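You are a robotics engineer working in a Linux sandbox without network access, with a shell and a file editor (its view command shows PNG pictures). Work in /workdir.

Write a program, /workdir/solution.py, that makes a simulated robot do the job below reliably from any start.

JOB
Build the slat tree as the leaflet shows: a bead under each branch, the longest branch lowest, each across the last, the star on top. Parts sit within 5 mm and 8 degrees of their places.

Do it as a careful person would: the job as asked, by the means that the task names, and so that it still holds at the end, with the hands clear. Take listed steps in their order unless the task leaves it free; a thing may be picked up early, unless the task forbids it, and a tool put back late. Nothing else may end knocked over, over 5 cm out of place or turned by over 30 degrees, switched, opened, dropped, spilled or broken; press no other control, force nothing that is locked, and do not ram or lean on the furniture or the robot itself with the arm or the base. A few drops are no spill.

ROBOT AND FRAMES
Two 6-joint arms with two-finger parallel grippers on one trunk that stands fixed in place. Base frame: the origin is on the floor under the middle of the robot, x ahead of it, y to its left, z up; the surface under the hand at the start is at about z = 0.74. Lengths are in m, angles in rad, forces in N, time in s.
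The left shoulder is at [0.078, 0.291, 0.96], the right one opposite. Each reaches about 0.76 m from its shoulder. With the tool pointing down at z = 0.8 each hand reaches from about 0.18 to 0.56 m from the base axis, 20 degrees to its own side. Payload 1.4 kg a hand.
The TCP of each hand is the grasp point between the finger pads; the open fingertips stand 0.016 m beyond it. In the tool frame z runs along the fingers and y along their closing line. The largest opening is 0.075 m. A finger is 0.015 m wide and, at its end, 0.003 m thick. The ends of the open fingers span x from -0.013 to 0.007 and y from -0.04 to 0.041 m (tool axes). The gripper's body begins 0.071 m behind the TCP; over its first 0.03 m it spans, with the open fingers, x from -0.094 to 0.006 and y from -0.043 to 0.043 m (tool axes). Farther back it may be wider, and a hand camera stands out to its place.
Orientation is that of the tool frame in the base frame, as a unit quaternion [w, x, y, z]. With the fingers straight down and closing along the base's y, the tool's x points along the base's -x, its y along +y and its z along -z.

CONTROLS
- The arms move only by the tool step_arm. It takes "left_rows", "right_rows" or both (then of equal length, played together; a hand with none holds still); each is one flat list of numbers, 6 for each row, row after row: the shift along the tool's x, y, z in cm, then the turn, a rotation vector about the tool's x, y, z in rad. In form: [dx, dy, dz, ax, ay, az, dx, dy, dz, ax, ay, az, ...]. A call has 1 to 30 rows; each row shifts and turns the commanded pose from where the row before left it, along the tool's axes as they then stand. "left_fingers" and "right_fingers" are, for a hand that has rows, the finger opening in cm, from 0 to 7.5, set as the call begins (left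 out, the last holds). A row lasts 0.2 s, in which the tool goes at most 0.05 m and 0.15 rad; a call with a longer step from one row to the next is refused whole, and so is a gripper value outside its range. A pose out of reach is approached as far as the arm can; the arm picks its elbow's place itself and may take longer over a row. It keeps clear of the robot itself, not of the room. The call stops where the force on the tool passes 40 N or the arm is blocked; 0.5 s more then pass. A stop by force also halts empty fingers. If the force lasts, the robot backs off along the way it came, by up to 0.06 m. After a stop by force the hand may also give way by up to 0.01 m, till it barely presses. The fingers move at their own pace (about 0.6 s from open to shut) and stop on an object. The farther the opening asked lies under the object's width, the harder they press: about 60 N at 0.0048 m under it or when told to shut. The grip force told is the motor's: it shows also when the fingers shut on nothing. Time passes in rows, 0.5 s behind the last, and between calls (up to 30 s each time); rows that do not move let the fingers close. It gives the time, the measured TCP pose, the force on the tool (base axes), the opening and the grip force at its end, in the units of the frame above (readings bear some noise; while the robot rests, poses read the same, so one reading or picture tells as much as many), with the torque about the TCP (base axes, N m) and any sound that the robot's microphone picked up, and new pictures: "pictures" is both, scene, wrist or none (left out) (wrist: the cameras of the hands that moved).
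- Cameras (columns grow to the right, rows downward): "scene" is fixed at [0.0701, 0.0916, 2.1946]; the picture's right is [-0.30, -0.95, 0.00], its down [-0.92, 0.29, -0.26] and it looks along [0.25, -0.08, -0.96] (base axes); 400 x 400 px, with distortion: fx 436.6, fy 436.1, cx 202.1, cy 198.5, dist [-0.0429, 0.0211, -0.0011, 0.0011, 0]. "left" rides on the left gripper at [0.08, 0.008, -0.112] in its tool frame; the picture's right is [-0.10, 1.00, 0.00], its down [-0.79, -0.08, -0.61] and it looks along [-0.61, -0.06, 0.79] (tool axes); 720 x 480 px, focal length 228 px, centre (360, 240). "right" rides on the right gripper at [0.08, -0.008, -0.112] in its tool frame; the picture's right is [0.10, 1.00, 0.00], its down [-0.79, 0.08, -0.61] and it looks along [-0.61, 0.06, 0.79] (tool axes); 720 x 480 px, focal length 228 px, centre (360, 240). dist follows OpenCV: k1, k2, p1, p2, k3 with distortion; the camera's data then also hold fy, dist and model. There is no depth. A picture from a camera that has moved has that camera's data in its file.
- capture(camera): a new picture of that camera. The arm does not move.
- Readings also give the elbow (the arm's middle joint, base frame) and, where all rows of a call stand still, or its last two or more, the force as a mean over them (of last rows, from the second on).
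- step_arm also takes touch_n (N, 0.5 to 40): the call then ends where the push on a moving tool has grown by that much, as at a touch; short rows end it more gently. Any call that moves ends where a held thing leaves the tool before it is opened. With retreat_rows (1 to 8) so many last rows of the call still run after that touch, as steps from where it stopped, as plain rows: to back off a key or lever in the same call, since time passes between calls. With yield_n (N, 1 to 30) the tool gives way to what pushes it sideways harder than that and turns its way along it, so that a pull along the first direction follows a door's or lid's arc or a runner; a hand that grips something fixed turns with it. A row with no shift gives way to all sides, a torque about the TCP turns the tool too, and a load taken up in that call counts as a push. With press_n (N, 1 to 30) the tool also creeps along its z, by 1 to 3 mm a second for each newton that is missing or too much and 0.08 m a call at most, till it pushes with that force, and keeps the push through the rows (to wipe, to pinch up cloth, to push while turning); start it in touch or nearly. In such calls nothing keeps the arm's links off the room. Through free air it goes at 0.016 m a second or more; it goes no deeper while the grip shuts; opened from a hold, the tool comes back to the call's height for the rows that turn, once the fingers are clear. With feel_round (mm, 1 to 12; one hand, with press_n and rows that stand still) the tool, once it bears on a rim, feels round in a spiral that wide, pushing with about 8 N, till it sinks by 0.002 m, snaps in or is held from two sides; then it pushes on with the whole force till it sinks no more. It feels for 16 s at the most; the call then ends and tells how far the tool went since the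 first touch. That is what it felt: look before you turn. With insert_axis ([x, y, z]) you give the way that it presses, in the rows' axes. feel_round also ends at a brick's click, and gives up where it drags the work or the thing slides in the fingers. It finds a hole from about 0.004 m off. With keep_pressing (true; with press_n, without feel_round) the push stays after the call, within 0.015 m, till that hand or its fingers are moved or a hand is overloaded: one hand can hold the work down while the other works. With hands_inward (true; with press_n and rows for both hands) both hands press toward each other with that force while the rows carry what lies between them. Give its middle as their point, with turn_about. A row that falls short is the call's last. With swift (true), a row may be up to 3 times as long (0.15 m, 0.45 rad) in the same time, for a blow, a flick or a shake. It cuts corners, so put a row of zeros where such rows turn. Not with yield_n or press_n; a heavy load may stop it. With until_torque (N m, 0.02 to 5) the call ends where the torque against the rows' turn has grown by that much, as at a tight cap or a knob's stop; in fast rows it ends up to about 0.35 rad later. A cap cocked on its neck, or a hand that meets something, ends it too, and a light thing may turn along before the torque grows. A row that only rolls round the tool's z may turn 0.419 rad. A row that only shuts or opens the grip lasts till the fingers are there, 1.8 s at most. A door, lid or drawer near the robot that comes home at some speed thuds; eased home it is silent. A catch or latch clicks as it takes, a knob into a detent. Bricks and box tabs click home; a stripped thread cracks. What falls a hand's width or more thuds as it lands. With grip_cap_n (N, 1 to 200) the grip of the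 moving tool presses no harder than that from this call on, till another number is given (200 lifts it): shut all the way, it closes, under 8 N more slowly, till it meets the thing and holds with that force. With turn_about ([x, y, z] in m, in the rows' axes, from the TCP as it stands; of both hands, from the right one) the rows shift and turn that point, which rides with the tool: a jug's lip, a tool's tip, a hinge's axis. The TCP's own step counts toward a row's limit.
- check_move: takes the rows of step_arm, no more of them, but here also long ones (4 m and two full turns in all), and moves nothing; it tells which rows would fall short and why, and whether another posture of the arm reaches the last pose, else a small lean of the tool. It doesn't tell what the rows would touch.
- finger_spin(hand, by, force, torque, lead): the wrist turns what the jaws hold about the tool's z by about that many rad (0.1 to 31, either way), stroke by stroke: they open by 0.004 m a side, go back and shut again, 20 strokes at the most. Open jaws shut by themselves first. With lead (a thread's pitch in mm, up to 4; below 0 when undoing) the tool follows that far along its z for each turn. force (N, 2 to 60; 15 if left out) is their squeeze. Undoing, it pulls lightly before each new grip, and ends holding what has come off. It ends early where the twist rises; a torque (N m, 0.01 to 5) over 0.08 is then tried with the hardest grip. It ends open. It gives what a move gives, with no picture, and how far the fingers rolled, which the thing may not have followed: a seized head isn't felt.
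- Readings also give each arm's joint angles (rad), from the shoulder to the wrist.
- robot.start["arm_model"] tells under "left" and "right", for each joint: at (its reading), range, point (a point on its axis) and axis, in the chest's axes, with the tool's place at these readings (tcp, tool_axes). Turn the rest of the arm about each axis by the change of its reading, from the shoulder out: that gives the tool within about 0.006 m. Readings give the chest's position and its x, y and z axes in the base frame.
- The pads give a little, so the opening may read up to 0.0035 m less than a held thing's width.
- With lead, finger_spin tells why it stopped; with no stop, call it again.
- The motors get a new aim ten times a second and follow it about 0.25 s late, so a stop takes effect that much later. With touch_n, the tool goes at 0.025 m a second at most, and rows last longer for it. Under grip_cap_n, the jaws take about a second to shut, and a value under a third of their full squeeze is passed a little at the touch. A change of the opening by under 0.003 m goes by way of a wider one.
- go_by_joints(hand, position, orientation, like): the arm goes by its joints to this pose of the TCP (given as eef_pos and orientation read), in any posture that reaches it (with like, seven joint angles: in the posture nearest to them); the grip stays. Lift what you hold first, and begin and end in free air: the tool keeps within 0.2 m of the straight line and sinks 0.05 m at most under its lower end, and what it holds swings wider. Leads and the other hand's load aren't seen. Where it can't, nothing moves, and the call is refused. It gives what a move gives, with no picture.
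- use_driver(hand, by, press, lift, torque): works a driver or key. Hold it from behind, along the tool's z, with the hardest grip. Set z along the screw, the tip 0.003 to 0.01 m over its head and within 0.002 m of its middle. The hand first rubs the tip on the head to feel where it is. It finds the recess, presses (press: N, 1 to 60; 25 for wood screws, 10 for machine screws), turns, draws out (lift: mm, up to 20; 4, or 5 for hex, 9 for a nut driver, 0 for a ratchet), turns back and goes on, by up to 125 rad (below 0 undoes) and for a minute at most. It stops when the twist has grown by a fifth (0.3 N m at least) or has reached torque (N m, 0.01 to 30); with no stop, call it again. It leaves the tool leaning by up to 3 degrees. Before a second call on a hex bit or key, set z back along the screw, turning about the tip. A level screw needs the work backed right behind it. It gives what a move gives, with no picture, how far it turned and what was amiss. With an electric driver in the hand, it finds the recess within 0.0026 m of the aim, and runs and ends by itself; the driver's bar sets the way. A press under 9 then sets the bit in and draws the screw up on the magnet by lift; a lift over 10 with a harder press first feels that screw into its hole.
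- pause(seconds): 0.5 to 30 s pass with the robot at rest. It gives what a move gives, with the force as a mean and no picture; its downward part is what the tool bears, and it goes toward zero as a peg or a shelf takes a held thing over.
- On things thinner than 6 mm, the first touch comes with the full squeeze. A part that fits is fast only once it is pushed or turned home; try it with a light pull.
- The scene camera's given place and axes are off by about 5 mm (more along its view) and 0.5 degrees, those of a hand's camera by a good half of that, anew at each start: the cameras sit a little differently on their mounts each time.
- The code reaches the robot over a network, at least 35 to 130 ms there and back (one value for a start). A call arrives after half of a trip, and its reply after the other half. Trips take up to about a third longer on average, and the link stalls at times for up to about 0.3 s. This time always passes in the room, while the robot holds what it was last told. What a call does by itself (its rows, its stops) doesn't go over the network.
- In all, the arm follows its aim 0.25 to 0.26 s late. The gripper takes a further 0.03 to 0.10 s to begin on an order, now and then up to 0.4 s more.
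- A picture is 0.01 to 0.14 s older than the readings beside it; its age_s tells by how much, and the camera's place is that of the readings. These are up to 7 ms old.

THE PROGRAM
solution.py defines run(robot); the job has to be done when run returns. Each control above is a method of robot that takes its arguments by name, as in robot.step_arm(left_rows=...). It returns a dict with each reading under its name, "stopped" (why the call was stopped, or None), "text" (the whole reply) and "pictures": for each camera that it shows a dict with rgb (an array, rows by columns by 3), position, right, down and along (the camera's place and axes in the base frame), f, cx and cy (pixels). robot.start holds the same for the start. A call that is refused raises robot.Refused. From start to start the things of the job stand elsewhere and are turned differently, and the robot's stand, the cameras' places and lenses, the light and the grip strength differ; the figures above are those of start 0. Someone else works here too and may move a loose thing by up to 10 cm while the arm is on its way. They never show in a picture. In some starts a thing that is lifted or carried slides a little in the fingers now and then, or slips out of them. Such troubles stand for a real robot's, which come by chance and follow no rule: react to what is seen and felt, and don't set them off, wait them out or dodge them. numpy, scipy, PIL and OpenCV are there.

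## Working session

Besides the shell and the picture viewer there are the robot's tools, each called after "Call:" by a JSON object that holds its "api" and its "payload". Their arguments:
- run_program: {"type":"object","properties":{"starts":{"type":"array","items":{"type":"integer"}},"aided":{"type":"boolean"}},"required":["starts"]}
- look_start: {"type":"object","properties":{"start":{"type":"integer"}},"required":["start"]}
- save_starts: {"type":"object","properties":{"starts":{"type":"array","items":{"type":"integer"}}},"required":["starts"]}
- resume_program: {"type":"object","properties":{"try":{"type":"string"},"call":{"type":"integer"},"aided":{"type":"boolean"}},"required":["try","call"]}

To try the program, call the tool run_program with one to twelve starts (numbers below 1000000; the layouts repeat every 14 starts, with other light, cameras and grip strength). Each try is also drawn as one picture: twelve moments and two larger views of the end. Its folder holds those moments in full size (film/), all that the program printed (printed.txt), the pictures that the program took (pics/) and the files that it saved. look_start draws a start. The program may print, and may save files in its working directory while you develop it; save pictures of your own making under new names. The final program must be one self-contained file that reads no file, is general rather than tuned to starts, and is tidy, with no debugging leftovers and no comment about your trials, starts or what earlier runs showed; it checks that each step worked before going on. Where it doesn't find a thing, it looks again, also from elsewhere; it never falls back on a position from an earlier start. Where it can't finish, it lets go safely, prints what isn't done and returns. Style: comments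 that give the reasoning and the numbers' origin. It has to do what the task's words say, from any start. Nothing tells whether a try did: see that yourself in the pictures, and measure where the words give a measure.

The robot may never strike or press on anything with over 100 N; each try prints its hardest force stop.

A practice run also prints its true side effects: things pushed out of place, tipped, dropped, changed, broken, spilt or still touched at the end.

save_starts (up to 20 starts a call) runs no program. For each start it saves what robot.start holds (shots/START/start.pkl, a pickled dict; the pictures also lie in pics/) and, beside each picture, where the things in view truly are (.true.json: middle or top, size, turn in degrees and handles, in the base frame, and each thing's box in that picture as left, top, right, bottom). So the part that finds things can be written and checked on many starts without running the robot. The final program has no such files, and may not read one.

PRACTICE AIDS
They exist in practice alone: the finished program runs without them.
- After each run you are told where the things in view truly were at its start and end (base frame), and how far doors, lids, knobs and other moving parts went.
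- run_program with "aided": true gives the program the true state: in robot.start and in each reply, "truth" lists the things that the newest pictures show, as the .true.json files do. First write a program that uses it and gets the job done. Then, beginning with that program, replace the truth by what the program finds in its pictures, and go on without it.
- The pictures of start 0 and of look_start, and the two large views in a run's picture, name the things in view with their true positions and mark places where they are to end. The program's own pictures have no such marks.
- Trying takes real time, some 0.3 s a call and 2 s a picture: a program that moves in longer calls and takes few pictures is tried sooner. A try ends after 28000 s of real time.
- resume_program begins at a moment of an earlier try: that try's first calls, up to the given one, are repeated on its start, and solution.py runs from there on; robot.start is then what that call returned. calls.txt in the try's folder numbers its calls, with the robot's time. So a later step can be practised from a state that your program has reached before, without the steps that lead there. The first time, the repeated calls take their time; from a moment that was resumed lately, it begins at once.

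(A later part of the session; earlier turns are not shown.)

Call:
{"api": "run_program", "payload": {"starts": [0,5,3,12], "aided": true}}

```text
start 0: the program ran to its end; ended at 69 s after 22 calls; force stops 0; side effects: none; picture: runs/003_start0/film.png
truly, at the start (base frame, m): log slice stand middle [0.518, 0.029, 0.758], turned -176.0 degrees; square tree trunk middle [0.435, -0.256, 0.749], turned -87.0 degrees; tree bead middle [0.292, -0.122, 0.748], turned 94.0 degrees; tree branch middle [0.377, 0.33, 0.75], turned -86.0 degrees; tree bead middle [0.311, 0.038, 0.748], turned 173.0 degrees; tree branch middle [0.519, 0.144, 0.746], turned 177.0 degrees; tree bead middle [0.333, -0.324, 0.752], turned -24.0 degrees; tree branch middle [0.269, 0.272, 0.75], turned -86.0 degrees; tree bead middle [0.348, -0.029, 0.748], turned -113.0 degrees; tree branch middle [0.671, 0.334, 0.746], turned -55.0 degrees; tree bead middle [0.355, -0.147, 0.748], turned -111.0 degrees; tree branch middle [0.251, 0.049, 0.746], turned -113.0 degrees; tree bead middle [0.35, -0.382, 0.752], turned 177.0 degrees; tree branch middle [0.301, 0.394, 0.75], turned 43.0 degrees; tree bead middle [0.55, -0.412, 0.752], turned -91.0 degrees; tree branch middle [0.329, 0.487, 0.746], turned -63.0 degrees
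truly, at the end (base frame, m): log slice stand middle [0.518, 0.029, 0.758], turned -176.0 degrees; square tree trunk middle [0.435, -0.256, 0.749], turned -87.0 degrees; tree bead middle [0.292, -0.122, 0.748], turned 94.0 degrees; tree branch middle [0.377, 0.33, 0.75], turned -86.0 degrees; tree bead middle [0.311, 0.038, 0.748], turned 173.0 degrees; tree branch middle [0.519, 0.144, 0.746], turned 177.0 degrees; tree bead middle [0.333, -0.324, 0.752], turned -24.0 degrees; tree branch middle [0.269, 0.272, 0.75], turned -86.0 degrees; tree bead middle [0.348, -0.029, 0.748], turned -113.0 degrees; tree branch middle [0.671, 0.334, 0.746], turned -55.0 degrees; tree bead middle [0.355, -0.147, 0.748], turned -111.0 degrees; tree branch middle [0.251, 0.049, 0.746], turned -113.0 degrees; tree bead middle [0.35, -0.382, 0.752], turned 177.0 degrees; tree branch middle [0.301, 0.394, 0.75], turned 43.0 degrees; tree bead middle [0.55, -0.412, 0.752], turned -91.0 degrees; tree branch middle [0.329, 0.487, 0.746], turned -63.0 degrees
ht t 35.7 pos [ 0.4241 -0.3729  1.0104] err [-1.5  0.5 -1.6] [ 0.   0.7 -1. ] F [5.6, -0.2, 1.5] w 0.0032 0.0 None
25  left t 38.5 pos [0.4723 0.3616 0.9331] err [ 0.9 -2.   0.2] [-0.5 -0.3  0.4] F [-7.2, -0.8, -0.9] w 0.0748 0.0 None
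26  right t 38.5 pos [ 0.4277 -0.4337  0.9072] err [-0.5  1.6  0.3] [ 0.9  0.3 -0.5] F [1.7, 0.0, 2.1] w 0.0748 0.1 None
27  left t 42.6 pos [0.4096 0.3318 0.8778] err [-1.  -0.7 -1.6] [-0.   0.9 -0.7] F [5.4, -1.0, -0.3] w 0.045 0.0 None
28  right t 42.6 pos [ 0.4852 -0.2554  1.0282] err [2.8 0.8 1.3] [ 0.4 -0.6  0.5] F [-4.8, -0.6, -1.3] w 0.0451 0.1 None
29  left t 46.5 pos [0.3856 0.222  1.0007] err [1.  3.3 0.5] [ 0.2 -0.6 -0.2] F [-5.3, 2.8, -4.3] w 0.0239 0.1 None
30  right t 46.5 pos [ 0.4017 -0.2439  0.9488] err [ 2.1 -1.2 -0.3] [-0.5  0.2 -0.2] F [7.1, -0.2, 1.0] w 0.0238 0.1 None
31  left t 48.6 pos [0.4908 0.1613 0.8894] err [-1.9 -0.5  0.8] [-0.2 -0.4 -0.5] F [-10.2, 2.7, -1.6] w 0.0038 0.1 None
32  right t 48.6 pos [ 0.2838 -0.1483  1.0214] err [ 2.  -3.   0.2] [-0.5  0.2  0.2] F [4.1, 0.6, 3.7] w 0.0038 0.0 None
33  left t 52.8 pos [0.4074 0.188  0.9396] err [-2.2  1.2 -1.7] [0.4 0.5 0.5] F [7.4, -2.8, 0.1] w 0.0746 0.1 None
34  right t 52.8 pos [ 0.3355 -0.4459  0.9022] err [1.3 2.8 1.5] [0.5 0.1 0.9] F [-0.2, 0.3, 3.4] w 0.0747 0.0 None
35  left t 55.9 pos [0.2907 0.4706 1.0263] err [ 2.3  1.1 -0.1] [ 0.4  0.1 -0.4] F [2.6, 2.6, 0.7] w 0.0448 0.1 None
36  right t 55.9 pos [ 0.4683 -0.2337  0.8917] err [ 3.9 -0.8 -2.3] [-0.3 -0.3 -0.7] F [-10.0, -0.6, -1.5] w 0.0446 0.0 None
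37  left t 59.1 pos [0.2973 0.4412 0.9633] err [-0.3 -0.8 -0.2] [-0.4  0.1  0.4] F [-1.6, 0.1, 0.9] w 0.0239 0.1 None
38  right t 59.1 pos [ 0.3879 -0.2047  0.9567] err [ 3.1  1.4 -1.9] [ 0.7  0.2 -0.4] F [7.3, 2.0, 0.8] w 0.0237 0.1 None
39  left t 61.5 pos [0.3486 0.4918 0.905 ] err [-1.   0.8 -1.7] [ 0.3  0.8 -0.4] F [2.8, 3.0, 2.1] w 0.0035 0.1 None
40  right t 61.5 pos [ 0.4506 -0.1366  0.98  ] err [-1.  -2.6 -3.3] [-0.4  1.1 -0.8] F [6.2, 2.6, 1.6] w 0.0034 0.1 None
41  left t 64.1 pos [0.3989 0.2055 1.0213] err [ 3.2 -1.9 -1.7] [-0.2 -0.  -0.6] F [1.2, -1.2, -3.5] w 0.075 0.1 None
42  right t 64.1 pos [ 0.3423 -0.1527  0.952 ] err [ 3.6 -1.6 -0.6] [-0.3 -0.3 -0.7] F [5.4, 0.9, 0.5] w 0.0746 0.0 None
43  left t 69.3 pos [0.5116 0.3124 0.9273] err [-3.3 -1.5 -1.4] [ 0.1  1.  -0.8] F [-7.1, 0.7, -1.5] w 0.0451 0.0 None
44  right t 69.3 pos [ 0.3955 -0.4127  1.018 ] err [-1.5  1.  -2.5] [0.4 1.  0.6] F [3.5, 0.7, 1.6] w 0.0447 0.0 None

start 5: the program ran to its end; ended at 66 s after 22 calls; force stops 0; side effects: none; picture: runs/003_start5/film.png
truly, at the start (base frame, m): log slice stand middle [0.41, 0.001, 0.758], turned -7.0 degrees; square tree trunk middle [0.494, -0.148, 0.749], turned -90.0 degrees; tree bead middle [0.685, 0.133, 0.748], turned -42.0 degrees; tree branch middle [0.488, 0.354, 0.75], turned -93.0 degrees; tree bead middle [0.686, -0.335, 0.748], turned 131.0 degrees; tree branch middle [0.748, 0.389, 0.746], turned -67.0 degrees; tree bead middle [0.418, -0.319, 0.752], turned 104.0 degrees; tree branch middle [0.395, 0.366, 0.75], turned -146.0 degrees; tree bead middle [0.69, -0.009, 0.748], turned -66.0 degrees; tree branch middle [0.608, 0.361, 0.75], turned -78.0 degrees; tree bead middle [0.627, -0.24, 0.752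], turned 131.0 degrees; tree branch middle [0.619, 0.07, 0.746], turned -173.0 degrees; tree bead middle [0.559, -0.29, 0.752], turned -29.0 degrees; tree branch middle [0.424, 0.56, 0.746], turned 126.0 degrees; tree bead middle [0.606, 0.004, 0.748], turned 51.0 degrees; tree branch middle [0.338, 0.155, 0.746], turned 66.0 degrees
truly, at the end (base frame, m): log slice stand middle [0.41, 0.001, 0.758], turned -7.0 degrees; square tree trunk middle [0.494, -0.148, 0.749], turned -90.0 degrees; tree bead middle [0.685, 0.133, 0.748], turned -42.0 degrees; tree branch middle [0.488, 0.354, 0.75], turned -93.0 degrees; tree bead middle [0.686, -0.335, 0.748], turned 131.0 degrees; tree branch middle [0.748, 0.389, 0.746], turned -67.0 degrees; tree bead middle [0.418, -0.319, 0.752], turned 104.0 degrees; tree branch middle [0.395, 0.366, 0.75], turned -146.0 degrees; tree bead middle [0.69, -0.009, 0.748], turned -66.0 degrees; tree branch middle [0.608, 0.361, 0.75], turned -78.0 degrees; tree bead middle [0.627, -0.24, 0.752], turned 131.0 degrees; tree branch middle [0.619, 0.07, 0.746], turned -173.0 degrees; tree bead middle [0.559, -0.29, 0.752], turned -29.0 degrees; tree branch middle [0.424, 0.56, 0.746], turned 126.0 degrees; tree bead middle [0.606, 0.004, 0.748], turned 51.0 degrees; tree branch middle [0.338, 0.155, 0.746], turned 66.0 degrees
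 31.6 pos [ 0.394  -0.1728  0.909 ] err [-2.6  2.6 -0. ] [0.  0.7 0.6] F [-6.3, -2.1, -0.6] w 0.0038 0.0 None
25  left t 34.5 pos [0.4983 0.2758 1.0005] err [ 0.6 -0.7  1.5] [-0.4 -0.5 -0.9] F [-9.2, 1.0, -5.3] w 0.0748 0.0 None
26  right t 34.5 pos [ 0.4257 -0.4337  0.885 ] err [-0.6 -2.  -2.2] [-0.2  1.   0.4] F [-2.6, 0.2, -1.2] w 0.0744 0.0 None
27  left t 36.9 pos [0.4079 0.3297 0.9215] err [0.9 1.5 0.3] [ 0.5 -0.2 -0.7] F [6.4, 1.2, 0.7] w 0.0449 0.1 None
28  right t 36.9 pos [ 0.3678 -0.2052  0.9177] err [ 2.9 -0.4  1. ] [ 0.3 -0.4  0.7] F [5.4, 2.5, 0.6] w 0.0446 0.0 None
29  left t 40.5 pos [0.4358 0.427  0.9259] err [0.5 2.  1.2] [ 0.7 -0.2  0.5] F [-2.1, -0.9, 0.6] w 0.0238 0.0 None
30  right t 40.5 pos [ 0.3398 -0.359   0.9261] err [ 0.3 -1.3  1.3] [-0.1 -0.3 -0.7] F [5.0, -1.3, 1.0] w 0.0237 0.0 None
31  left t 44.3 pos [0.3534 0.3147 0.9117] err [-2.9 -0.8 -1.6] [-0.2  0.6 -0.9] F [4.6, -0.4, 1.2] w 0.0038 0.1 None
32  right t 44.3 pos [ 0.4093 -0.4079  1.0053] err [1.8 0.7 1.9] [ 0.1 -0.7  0.4] F [-7.5, 1.1, -4.5] w 0.003 0.0 None
33  left t 47.6 pos [0.4047 0.2269 0.9185] err [ 0.7 -0.6  0.6] [ 0.2 -0.7  0.7] F [-3.4, 1.4, -0.1] w 0.0747 0.0 None
34  right t 47.6 pos [ 0.385  -0.3029  0.9363] err [1.9 2.1 2. ] [0.8 0.2 0.4] F [-0.6, 0.2, 1.5] w 0.0747 0.1 None
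35  left t 50.8 pos [0.4674 0.4341 0.9041] err [ 1.1  2.  -0.7] [ 0.8 -0.4 -0.7] F [-10.1, -3.1, -1.2] w 0.0447 0.0 None
36  right t 50.8 pos [ 0.3517 -0.1923  0.9103] err [-2.4 -2.   0.4] [-0.5  0.4  0.3] F [4.6, 2.0, 1.1] w 0.0447 0.0 None
37  left t 54.6 pos [0.3988 0.2601 0.964 ] err [ 0.8  1.  -2. ] [0.7 0.1 0.5] F [2.2, -0.6, -1.1] w 0.0236 0.1 None
38  right t 54.6 pos [ 0.4263 -0.2726  0.9196] err [ 1.4 -0.5  1.3] [-0.4 -0.7  0.5] F [-8.4, -0.1, -3.0] w 0.0237 0.1 None
39  left t 58.8 pos [0.4799 0.4052 0.9866] err [-0.3 -1.8  1.5] [-0.2  0.3 -1.1] F [-2.7, -1.8, -0.1] w 0.0032 0.0 None
40  right t 58.8 pos [ 0.475  -0.1271  1.0256] err [ 2.4 -1.6 -0.3] [-0.1  0.6 -0.6] F [-1.3, -1.2, -3.9] w 0.0034 0.2 None
41  left t 61.9 pos [0.3299 0.384  0.8851] err [ 1.6  0.4 -0.5] [ 0.4 -0.2  0.7] F [6.4, 1.0, -0.4] w 0.0748 0.1 None
42  right t 61.9 pos [ 0.2908 -0.3299  1.0195] err [-1.4  3.7 -0.4] [0.3 0.5 0.8] F [2.1, -1.5, 3.6] w 0.075 0.1 None
43  left t 65.5 pos [0.2978 0.2419 0.9743] err [ 0.4 -1.5  0.4] [-0.4  0.3 -0.8] F [3.0, -0.8, 1.2] w 0.0445 0.1 None
44  right t 65.5 pos [ 0.4976 -0.4084  0.9107] err [ 3.2 -0.8  0.4] [-0.3 -0.3 -0.6] F [-8.1, 2.3, -1.1] w 0.0449 0.0 None

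start 3: the program ran to its end; ended at 63 s after 22 calls; force stops 0; side effects: none; picture: runs/003_start3/film.png
truly, at the start (base frame, m): log slice stand middle [0.396, 0.017, 0.758], turned 97.0 degrees; square tree trunk middle [0.493, -0.316, 0.749], turned -86.0 degrees; tree bead middle [0.511, 0.019, 0.748], turned -87.0 degrees; tree branch middle [0.433, 0.302, 0.75], turned -85.0 degrees; tree bead middle [0.553, -0.189, 0.748], turned 58.0 degrees; tree branch middle [0.541, 0.351, 0.75], turned -85.0 degrees; tree bead middle [0.332, -0.149, 0.748], turned -31.0 degrees; tree branch middle [0.281, 0.035, 0.746], turned -85.0 degrees; tree bead middle [0.306, -0.092, 0.748], turned 21.0 degrees; tree branch middle [0.483, 0.366, 0.75], turned -85.0 degrees; tree bead middle [0.551, -0.112, 0.748], turned 139.0 degrees; tree branch middle [0.543, 0.226, 0.75], turned -152.0 degrees; tree bead middle [0.429, -0.099, 0.748], turned 151.0 degrees; tree branch middle [0.351, 0.4, 0.75], turned -158.0 degrees; tree bead middle [0.264, -0.286, 0.748], turned 47.0 degrees; tree branch middle [0.758, 0.25, 0.746], turned 5.0 degrees
truly, at the end (base frame, m): log slice stand middle [0.396, 0.017, 0.758], turned 97.0 degrees; square tree trunk middle [0.493, -0.316, 0.749], turned -86.0 degrees; tree bead middle [0.511, 0.019, 0.748], turned -87.0 degrees; tree branch middle [0.433, 0.302, 0.75], turned -85.0 degrees; tree bead middle [0.553, -0.189, 0.748], turned 58.0 degrees; tree branch middle [0.541, 0.351, 0.75], turned -85.0 degrees; tree bead middle [0.332, -0.149, 0.748], turned -31.0 degrees; tree branch middle [0.281, 0.035, 0.746], turned -85.0 degrees; tree bead middle [0.306, -0.092, 0.748], turned 21.0 degrees; tree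 branch middle [0.483, 0.366, 0.75], turned -85.0 degrees; tree bead middle [0.551, -0.112, 0.748], turned 139.0 degrees; tree branch middle [0.543, 0.226, 0.75], turned -152.0 degrees; tree bead middle [0.429, -0.099, 0.748], turned 151.0 degrees; tree branch middle [0.351, 0.4, 0.75], turned -158.0 degrees; tree bead middle [0.264, -0.286, 0.748], turned 47.0 degrees; tree branch middle [0.758, 0.25, 0.746], turned 5.0 degrees
t t 33.2 pos [ 0.4655 -0.273   0.9187] err [-1.7  0.8 -3.1] [0.2 1.1 0.9] F [6.4, 3.0, 0.9] w 0.0031 0.0 None
25  left t 36.9 pos [0.4811 0.3588 0.9315] err [-2.1  0.1 -3.6] [-0.3  0.9 -0.4] F [6.5, 2.3, 0.9] w 0.075 0.0 None
26  right t 36.9 pos [ 0.3744 -0.4258  0.8761] err [ 1.2 -1.8  1.4] [-0.4 -0.1 -0.7] F [-3.2, 2.0, 0.3] w 0.0752 0.1 None
27  left t 40.0 pos [0.3732 0.3894 0.9709] err [ 0.8  0.2 -1.2] [-0.4  0.2 -0.5] F [-1.1, -1.5, -2.5] w 0.0449 0.1 None
28  right t 40.0 pos [ 0.3573 -0.38    1.0238] err [ 0.9 -1.3 -0.6] [ 0.2 -0.5  0.7] F [2.8, -1.4, -0.2] w 0.0453 0.1 None
29  left t 41.8 pos [0.288  0.3523 1.0306] err [2.  2.4 0.9] [ 0.2 -0.4  0.9] F [3.4, -0.1, 2.3] w 0.024 0.0 None
30  right t 41.8 pos [ 0.3282 -0.4283  0.8759] err [-0.8  4.3  0.3] [ 0.5 -0.  -0.6] F [-2.8, 2.1, 1.7] w 0.0241 0.1 None
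31  left t 45.9 pos [0.2928 0.3414 0.9059] err [-1.2  0.1 -0. ] [-0.7  0.4  0.7] F [1.9, -0.1, 1.3] w 0.0039 0.1 None
32  right t 45.9 pos [ 0.4284 -0.4929  0.9398] err [-0.6 -1.9  0.7] [-0.5 -0.2 -0.5] F [3.0, -1.6, 2.0] w 0.004 0.0 None
33  left t 47.9 pos [0.3436 0.2054 0.9469] err [1.3 3.3 0.7] [ 0.6 -0.5 -0.2] F [0.8, 1.5, -0.4] w 0.0748 0.1 None
34  right t 47.9 pos [ 0.3165 -0.3267  0.9535] err [ 0.8 -1.2 -2.4] [-0.3 -0.   0.6] F [6.2, -0.9, 0.8] w 0.0751 0.0 None
35  left t 50.2 pos [0.416  0.1402 0.878 ] err [ 0.1 -0.   1.6] [-0.1  0.2 -0.5] F [0.3, 1.7, 3.0] w 0.0447 0.0 None
36  right t 50.2 pos [ 0.3889 -0.1552  0.892 ] err [-1.9 -1.3  1.2] [-0.1  0.   0.7] F [-2.7, -1.0, 0.4] w 0.0454 0.0 None
37  left t 53.9 pos [0.4486 0.228  1.0038] err [ 1.1 -1.3 -0.5] [-0.7 -0.2 -0.9] F [-6.5, 2.2, -3.6] w 0.024 0.0 None
38  right t 53.9 pos [ 0.399  -0.2233  0.9184] err [-2.3 -0.5 -1.5] [-0.3  0.9  0.6] F [4.8, 2.1, 1.6] w 0.0241 0.0 None
39  left t 56.5 pos [0.2915 0.2637 0.9973] err [-1.2  1.3 -0.8] [0.2 0.5 0.7] F [-0.1, -1.0, 1.3] w 0.0039 0.1 None
40  right t 56.5 pos [ 0.478  -0.3655  0.9651] err [ 1.  -1.9  2. ] [-0.5 -0.2  0.5] F [-11.1, 1.3, -4.9] w 0.0041 0.0 None
41  left t 59.3 pos [0.4314 0.4113 0.9017] err [0.  1.6 1.7] [ 0.4 -0.4  0.5] F [-3.2, -0.5, 1.0] w 0.0751 0.2 None
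42  right t 59.3 pos [ 0.2928 -0.454   0.9902] err [-1.9 -0.4  0.1] [ 0.3  0.4 -0.9] F [3.5, 0.9, 3.3] w 0.0752 0.0 None
43  left t 62.8 pos [0.4061 0.4926 0.901 ] err [-0.2 -3.  -2.6] [-1.1  0.2  0.5] F [6.1, 1.6, -0.4] w 0.0449 0.1 None
44  right t 62.8 pos [ 0.46   -0.4061  0.8833] err [ 0.9 -2.7  0.1] [-0.4 -0.1 -0.4] F [-6.3, 2.8, -0.9] w 0.0452 0.0 None

start 12: the program ran to its end; ended at 70 s after 22 calls; force stops 0; side effects: none; picture: runs/003_start12/film.png
truly, at the start (base frame, m): log slice stand middle [0.548, 0.033, 0.758], turned -61.0 degrees; square tree trunk middle [0.517, -0.315, 0.749], turned -83.0 degrees; tree bead middle [0.605, -0.376, 0.752], turned 1.0 degrees; tree branch middle [0.495, 0.285, 0.75], turned -90.0 degrees; tree bead middle [0.478, -0.178, 0.748], turned -127.0 degrees; tree branch middle [0.607, 0.325, 0.75], turned -90.0 degrees; tree bead middle [0.391, -0.392, 0.752], turned 174.0 degrees; tree branch middle [0.375, 0.268, 0.75], turned -94.0 degrees; tree bead middle [0.387, -0.103, 0.748], turned 92.0 degrees; tree branch middle [0.388, 0.118, 0.746], turned 157.0 degrees; tree bead middle [0.496, -0.09, 0.748], turned -27.0 degrees; tree branch middle [0.432, 0.008, 0.746], turned -86.0 degrees; tree bead middle [0.387, -0.18, 0.748], turned 28.0 degrees; tree branch middle [0.379, 0.486, 0.746], turned 144.0 degrees; tree bead middle [0.669, -0.101, 0.748], turned 13.0 degrees; tree branch middle [0.551, 0.22, 0.75], turned 169.0 degrees
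truly, at the end (base frame, m): log slice stand middle [0.548, 0.033, 0.758], turned -61.0 degrees; square tree trunk middle [0.517, -0.315, 0.749], turned -83.0 degrees; tree bead middle [0.605, -0.376, 0.752], turned 1.0 degrees; tree branch middle [0.495, 0.285, 0.75], turned -90.0 degrees; tree bead middle [0.478, -0.178, 0.748], turned -127.0 degrees; tree branch middle [0.607, 0.325, 0.75], turned -90.0 degrees; tree bead middle [0.391, -0.392, 0.752], turned 174.0 degrees; tree branch middle [0.375, 0.268, 0.75], turned -94.0 degrees; tree bead middle [0.387, -0.103, 0.748], turned 92.0 degrees; tree branch middle [0.388, 0.118, 0.746], turned 157.0 degrees; tree bead middle [0.496, -0.09, 0.748], turned -27.0 degrees; tree branch middle [0.432, 0.008, 0.746], turned -86.0 degrees; tree bead middle [0.387, -0.18, 0.748], turned 28.0 degrees; tree branch middle [0.379, 0.486, 0.746], turned 144.0 degrees; tree bead middle [0.669, -0.101, 0.748], turned 13.0 degrees; tree branch middle [0.551, 0.22, 0.75], turned 169.0 degrees
 37.8 pos [ 0.3911 -0.4817  1.0289] err [ 1.8 -1.4  0. ] [-0.7 -0.3  0.3] F [-4.8, 4.4, -3.9] w 0.0032 0.1 None
25  left t 40.2 pos [0.322  0.4924 0.9709] err [-1.7  1.6 -1.4] [0.5 0.4 0.5] F [3.7, 2.6, 0.3] w 0.0745 0.1 None
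26  right t 40.2 pos [ 0.4281 -0.377   0.8976] err [0.8 1.1 0.6] [ 0.5 -0.6  0.8] F [-6.0, 0.7, -0.7] w 0.0754 0.1 None
27  left t 42.4 pos [0.4021 0.3892 0.9639] err [-2.5  0.5 -1.5] [ 0.4  0.4 -0.4] F [4.6, 3.2, 2.3] w 0.0443 0.1 None
28  right t 42.4 pos [ 0.3068 -0.2785  0.8787] err [-1.6  0.1 -0.9] [0.  1.  0.8] F [4.8, -0.2, 0.4] w 0.045 0.1 None
29  left t 45.2 pos [0.5141 0.4108 1.0241] err [-4.3 -1.  -0.3] [ 0.1  0.5 -0.6] F [-9.3, -2.0, -3.2] w 0.0236 0.1 None
30  right t 45.2 pos [ 0.4022 -0.1398  0.9279] err [0.5 2.2 0.6] [ 0.4 -0.3  0.7] F [-4.2, -4.4, -1.3] w 0.0238 0.1 None
31  left t 49.0 pos [0.504  0.3005 0.8948] err [0.7 1.6 1.5] [ 0.5 -0.4  0.7] F [-10.5, -2.5, -2.2] w 0.003 0.0 None
32  right t 49.0 pos [ 0.3399 -0.4595  0.9883] err [ 2.9 -1.3  1.2] [-0.1 -0.6 -0.5] F [4.2, -1.5, 2.7] w 0.004 0.1 None
33  left t 53.7 pos [0.3613 0.3467 0.9112] err [-2.3 -1.9 -0.2] [-0.5  0.4  0.2] F [5.1, 0.4, 1.2] w 0.075 0.0 None
34  right t 53.7 pos [ 0.4382 -0.444   0.8789] err [ 0.2 -0.6  0.7] [-0.5 -0.5 -0.7] F [-7.1, 1.7, -0.8] w 0.0751 0.2 None
35  left t 57.1 pos [0.418  0.3897 0.9501] err [-2.8 -1.8 -0.3] [-0.2  0.3 -0.7] F [-5.9, -1.2, -2.7] w 0.0451 0.1 None
36  right t 57.1 pos [ 0.3397 -0.4788  0.9051] err [ 1.  -0.5 -1.6] [-0.5  0.2 -0.3] F [5.3, -3.5, 0.0] w 0.0449 0.1 None
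37  left t 59.9 pos [0.4291 0.2261 0.9522] err [-2.5 -1.1 -0.2] [-0.3  0.8 -0.6] F [0.1, 0.3, -1.5] w 0.0241 0.0 None
38  right t 59.9 pos [ 0.3642 -0.1387  0.9307] err [-2.6 -0.5 -0.8] [-0.3  0.7  0.6] F [0.8, -0.2, -1.3] w 0.0239 0.1 None
39  left t 62.9 pos [0.4317 0.4205 0.9724] err [-0.5  1.2 -1. ] [ 0.4 -0.1  0.8] F [-2.5, -1.7, -2.9] w 0.0038 0.0 None
40  right t 62.9 pos [ 0.4303 -0.1814  0.987 ] err [1.  2.  0.5] [ 0.5 -0.5  0.6] F [-5.1, -0.7, -1.7] w 0.004 0.1 None
41  left t 66.6 pos [0.5093 0.144  0.9625] err [-0.1 -1.9  2.3] [-0.5 -0.5 -0.5] F [-10.0, 3.0, -3.7] w 0.0748 0.1 None
42  right t 66.6 pos [ 0.4508 -0.2474  1.0176] err [-1.8 -1.1 -2.9] [ 0.1  1.  -0.6] F [3.2, 1.4, 1.6] w 0.0754 0.1 None
43  left t 69.5 pos [0.4836 0.4457 0.9746] err [-3.  -0.2 -3.1] [0.1 1.1 0.9] F [2.0, 1.0, -0.4] w 0.0451 0.0 None
44  right t 69.5 pos [ 0.4427 -0.13    0.8821] err [1.6 1.7 1.2] [ 0.5 -0.4  0.7] F [-10.2, -5.5, -1.6] w 0.0449 0.1 None
```

Call:
{"api": "save_starts", "payload": {"starts": [14,15,16,17,18,19,20,21,22,23,24,25,26,27]}}

```text
shots/14: start.pkl, pics/000_scene.true.json, pics/000_right.true.json, pics/000_left.true.json
shots/15: start.pkl, pics/000_scene.true.json, pics/000_right.true.json, pics/000_left.true.json
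shots/16: start.pkl, pics/000_scene.true.json, pics/000_right.true.json, pics/000_left.true.json
shots/17: start.pkl, pics/000_scene.true.json, pics/000_right.true.json, pics/000_left.true.json
shots/18: start.pkl, pics/000_scene.true.json, pics/000_right.true.json, pics/000_left.true.json
shots/19: start.pkl, pics/000_scene.true.json, pics/000_right.true.json, pics/000_left.true.json
shots/20: start.pkl, pics/000_scene.true.json, pics/000_right.true.json, pics/000_left.true.json
shots/21: start.pkl, pics/000_scene.true.json, pics/000_right.true.json, pics/000_left.true.json
shots/22: start.pkl, pics/000_scene.true.json, pics/000_right.true.json, pics/000_left.true.json
shots/23: start.pkl, pics/000_scene.true.json, pics/000_right.true.json, pics/000_left.true.json
shots/24: start.pkl, pics/000_scene.true.json, pics/000_right.true.json, pics/000_left.true.json
shots/25: start.pkl, pics/000_scene.true.json, pics/000_right.true.json, pics/000_left.true.json
shots/26: start.pkl, pics/000_scene.true.json, pics/000_right.true.json, pics/000_left.true.json
shots/27: start.pkl, pics/000_scene.true.json, pics/000_right.true.json, pics/000_left.true.json
```

```bash
cd /workdir; cat > cmp.py <<'E'
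import json,pickle,numpy as np,cv2
for s in range(14):
    o=[]
    for k in (s,s+14):
        t=json.load(open(f'shots/{k}/pics/000_right.true.json'))['things']
        o.append([(x['centre'],x['yaw']) for x in t[:3]])
    print(s,o[0]==o[1],o[1][0])
ims=[]
for s in range(28):
    st=pickle.load(open(f'shots/{s}/start.pkl','rb'))
    ims.append(cv2.resize(st['pictures']['right' if s%2 else 'left']['rgb'][::-1,::-1,::-1][120:],None,fx=.66,fy=.66,interpolation=cv2.INTER_AREA))
cv2.imwrite('v1.png',np.vstack([np.hstack(ims[i:i+4]) for i in range(0,28,4)]))
E
python3 cmp.py; P=runs/002_start0/pics; python3 - <<'E'
import cv2,numpy as np
P='/workdir/runs/002_start0/pics/'
def c(f,x,y,r=40):
    im=cv2.imread(P+f)[::-1,::-1]; im=cv2.copyMakeBorder(im,r,r,r,r,0)
    return cv2.resize(im[y:y+2*r,x:x+2*r],(400,400),interpolation=cv2.INTER_CUBIC)
a=[c('014_left.png',366,398),c('012_left.png',378,405),c('075_right.png',345,460),c('075_right.png',490,450,50),c('073_right.png',355,258),c('014_left.png',547,315,50),c('073_right.png',525,300),c('076_right.png',350,400,80)]
cv2.imwrite('/workdir/v2.png',np.vstack([np.hstack(a[:4]),np.hstack(a[4:])]))
E
```

```text
0 True ([0.518, 0.029, 0.758], -176.0)
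1 True ([0.4, 0.018, 0.758], -128.0)
2 True ([0.432, -0.081, 0.758], -90.0)
3 True ([0.396, 0.017, 0.758], 97.0)
4 True ([0.44, -0.012, 0.758], 144.0)
5 True ([0.41, 0.001, 0.758], -7.0)
6 True ([0.483, -0.013, 0.758], -167.0)
7 True ([0.355, 0.065, 0.758], 12.0)
8 True ([0.461, -0.004, 0.758], -13.0)
9 True ([0.487, 0.0, 0.758], 91.0)
10 True ([0.44, 0.027, 0.758], -2.0)
11 True ([0.386, -0.182, 0.758], 63.0)
12 True ([0.548, 0.033, 0.758], -61.0)
13 True ([0.464, 0.013, 0.758], -90.0)
```

View /workdir/v1.png

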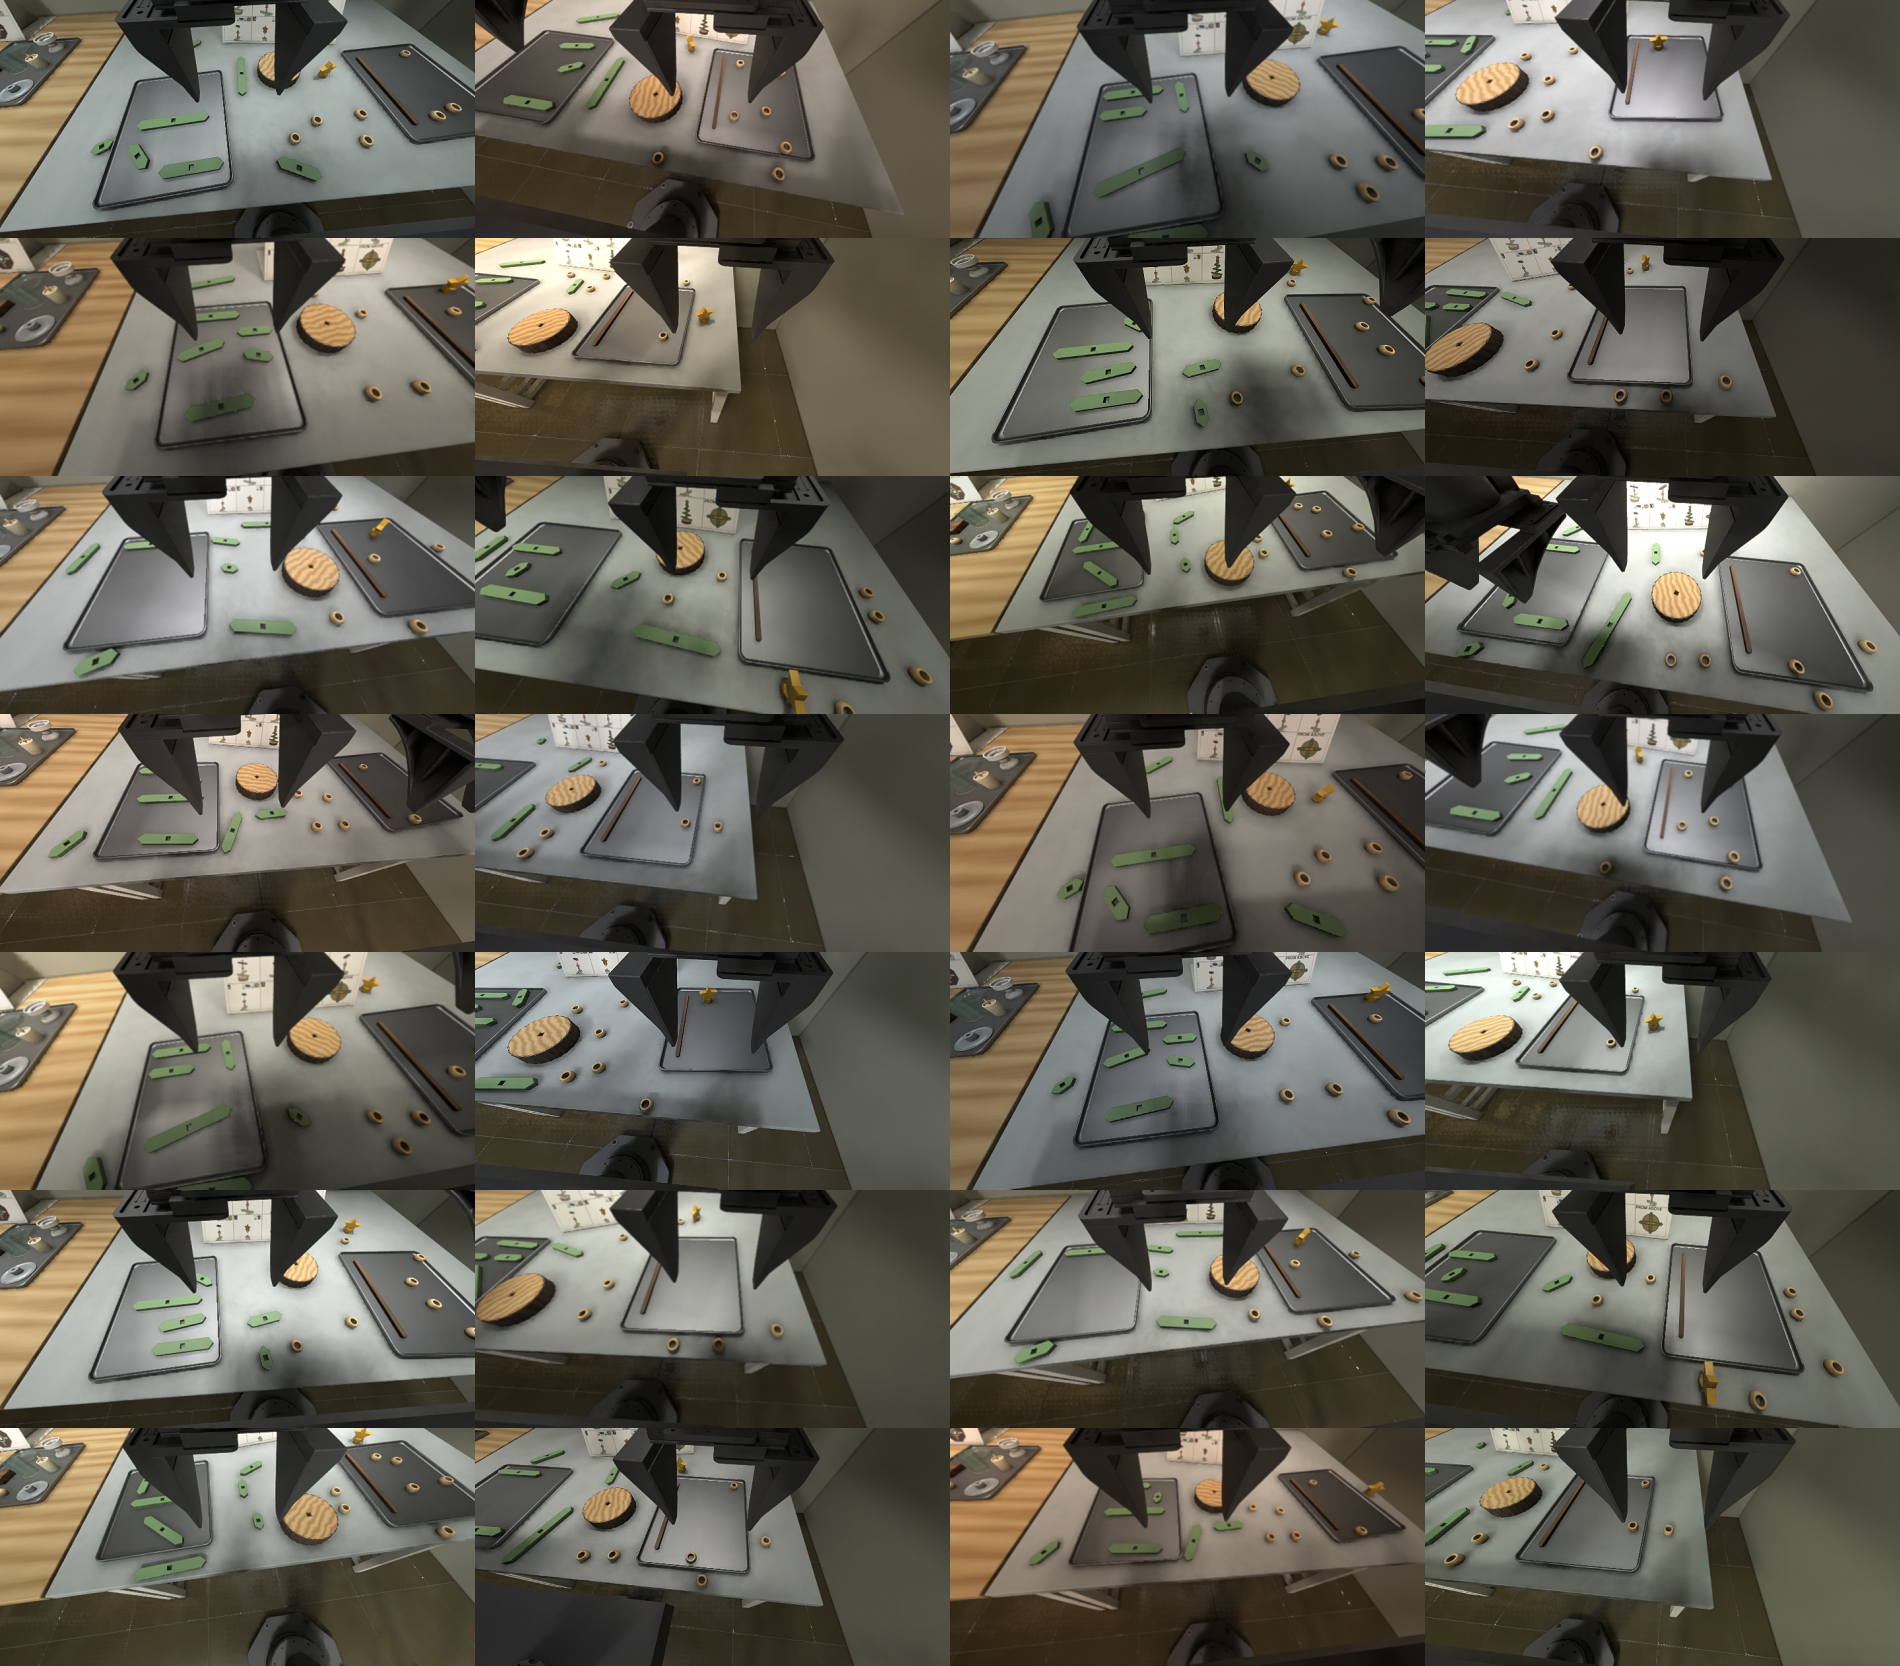

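View /workdir/v2.png

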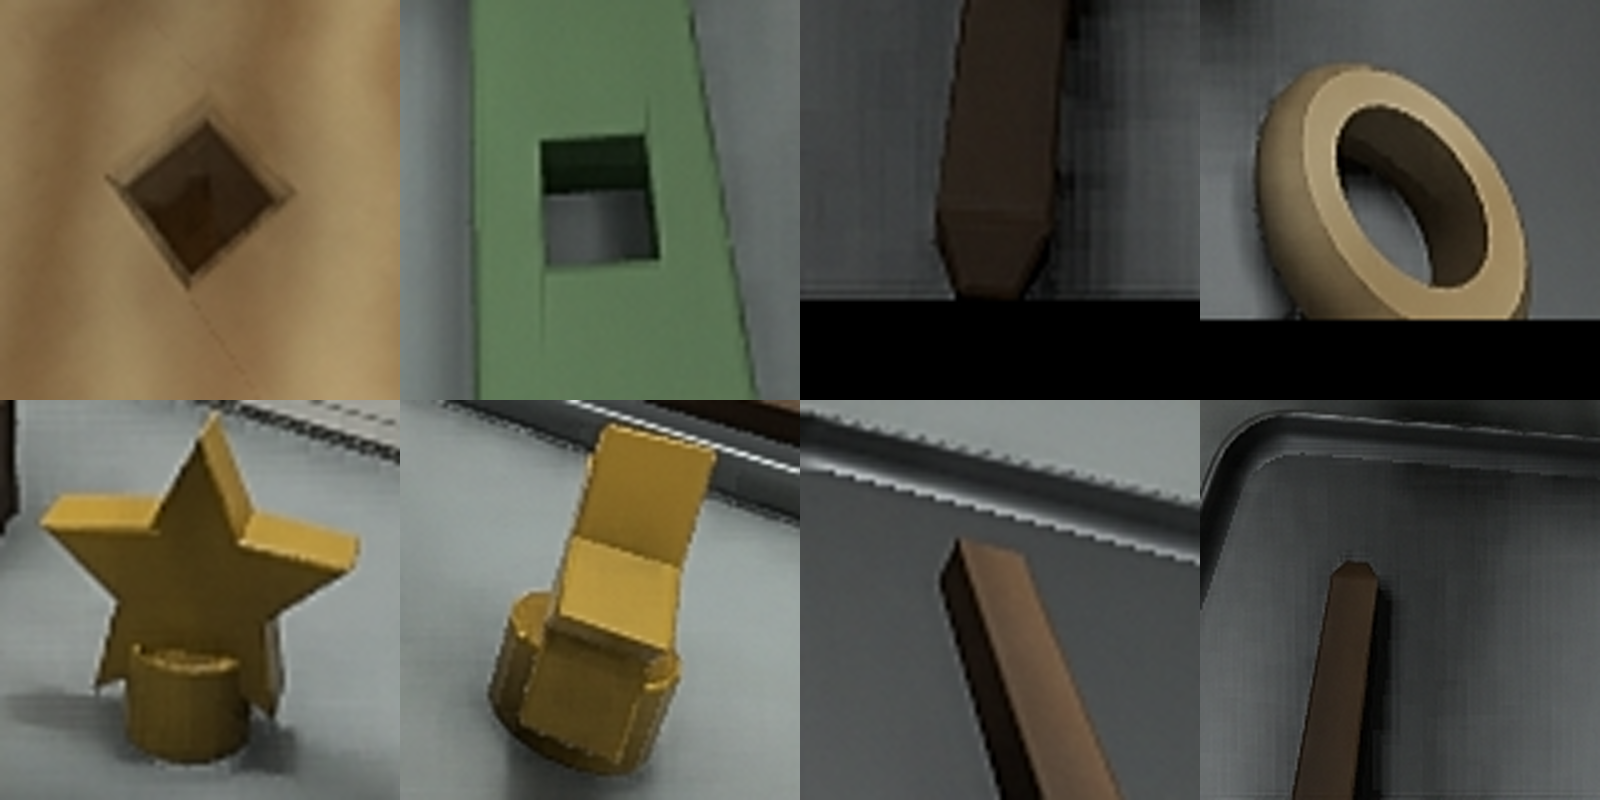

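```bash
cd /workdir; cat > col.py <<'E'
import json,pickle,numpy as np,cv2
np.set_printoptions(precision=2,suppress=True,linewidth=150)
def chroma(rgb):
    L=np.log(rgb.astype(np.float32)+4)
    return np.dstack([L[...,0]-L[...,1],L[...,1]-L[...,2]]),L.mean(2)
can=np.zeros((900,900,3),np.uint8)
cols={'tree bead':(0,160,255),'tree branch':(0,255,0),'square tree trunk':(0,0,255),'log slice stand':(255,255,0),'tree top star':(255,0,255)}
ims=[]
H={k:np.zeros((450,450)) for k in list(cols)+['all']}
for s in range(28):
    st=pickle.load(open(f'shots/{s}/start.pkl','rb'))
    for c in['left','right']:
        p=st['pictures'][c];R=np.array([p['right'],p['down'],p['along']]).T
        C,L=chroma(p['rgb'])
        g=np.array([[x,y,.74] for x in np.arange(.3,.7,.01) for y in np.arange(-.35,.4,.01)]);Q=(g-p['position'])@R;U=(Q[:,:2]/Q[:,2:]*227.7+[360,240]).astype(int)
        U=U[(U[:,0]>0)&(U[:,0]<720)&(U[:,1]>0)&(U[:,1]<480)]
        l=L[U[:,1],U[:,0]];cc=C[U[:,1],U[:,0]];ok=(l>np.percentile(l,30))&(p['rgb'][U[:,1],U[:,0]].max(1)<235)
        w=np.median(cc[ok],0)
        if s<14:print(s,c,w,np.exp(np.median(l)).round(),end=' | ')
        C=C-w
        def add(k,v): H[k]+=np.histogram2d(v[:,1],v[:,0],450,[[-.5,1.75],[-.75,1.5]])[0]
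        add('all',C.reshape(-1,2))
        for th in json.load(open(f'shots/{s}/pics/000_{c}.true.json'))['things']:
            if 'box' in th:
                b=th['box'];add(th['name'],C[b[1]:b[3],b[0]:b[2]].reshape(-1,2))
        if (s,c) in[(5,'right'),(14,'left'),(19,'right'),(16,'left'),(11,'right'),(1,'right')]:
            ims.append(np.clip(np.dstack([128-200*C[...,1],128+0*L,128+300*C[...,0]]),0,255).astype(np.uint8)[::-1,::-1])
o=[]
for k,h in H.items():
    im=cv2.applyColorMap((np.log1p(h)/np.log1p(h.max())*255).astype(np.uint8),cv2.COLORMAP_JET)
    for v in range(0,450,50): im[v,::3]=255;im[::3,v]=255
    cv2.putText(im,k,(200,30),0,.6,(255,255,255));o.append(im)
cv2.imwrite('v1.png',np.vstack([np.hstack(o[:3]),np.hstack(o[3:])]))
cv2.imwrite('v2.png',np.vstack([np.hstack(ims[i:i+2]) for i in(0,2,4)]))
E
python3 col.py
```

```text
0 left [-0.05  0.02] 145.0 | 0 right [-0.04  0.02] 169.0 | 1 left [-0.01  0.03] 100.0 | 1 right [0.07 0.07] 108.0 | 2 left [-0.03  0.  ] 120.0 | 2 right [0.02 0.05] 168.0 | 3 left [-0.03  0.  ] 159.0 | 3 right [0. 0.] 193.0 | 4 left [0.03 0.08] 131.0 | 4 right [0.01 0.08] 140.0 | 5 left [0.   0.08] 109.0 | 5 right [0.06 0.12] 138.0 | 6 left [-0.02  0.08] 120.0 | 6 right [-0.03  0.04] 135.0 | 7 left [-0.03  0.02] 128.0 | 7 right [0.   0.05] 135.0 | 8 left [-0.01  0.01] 143.0 | 8 right [0.01 0.  ] 165.0 | 9 left [0.02 0.1 ] 119.0 | 9 right [-0.01  0.07] 98.0 | 10 left [-0.01  0.1 ] 92.0 | 10 right [0.   0.06] 95.0 | 11 left [-0.05  0.03] 126.0 | 11 right [0.   0.04] 152.0 | 12 left [0.04 0.05] 127.0 | 12 right [-0.05  0.02] 82.0 | 13 left [-0.01  0.01] 105.0 | 13 right [-0.02 -0.01] 137.0 | 
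```

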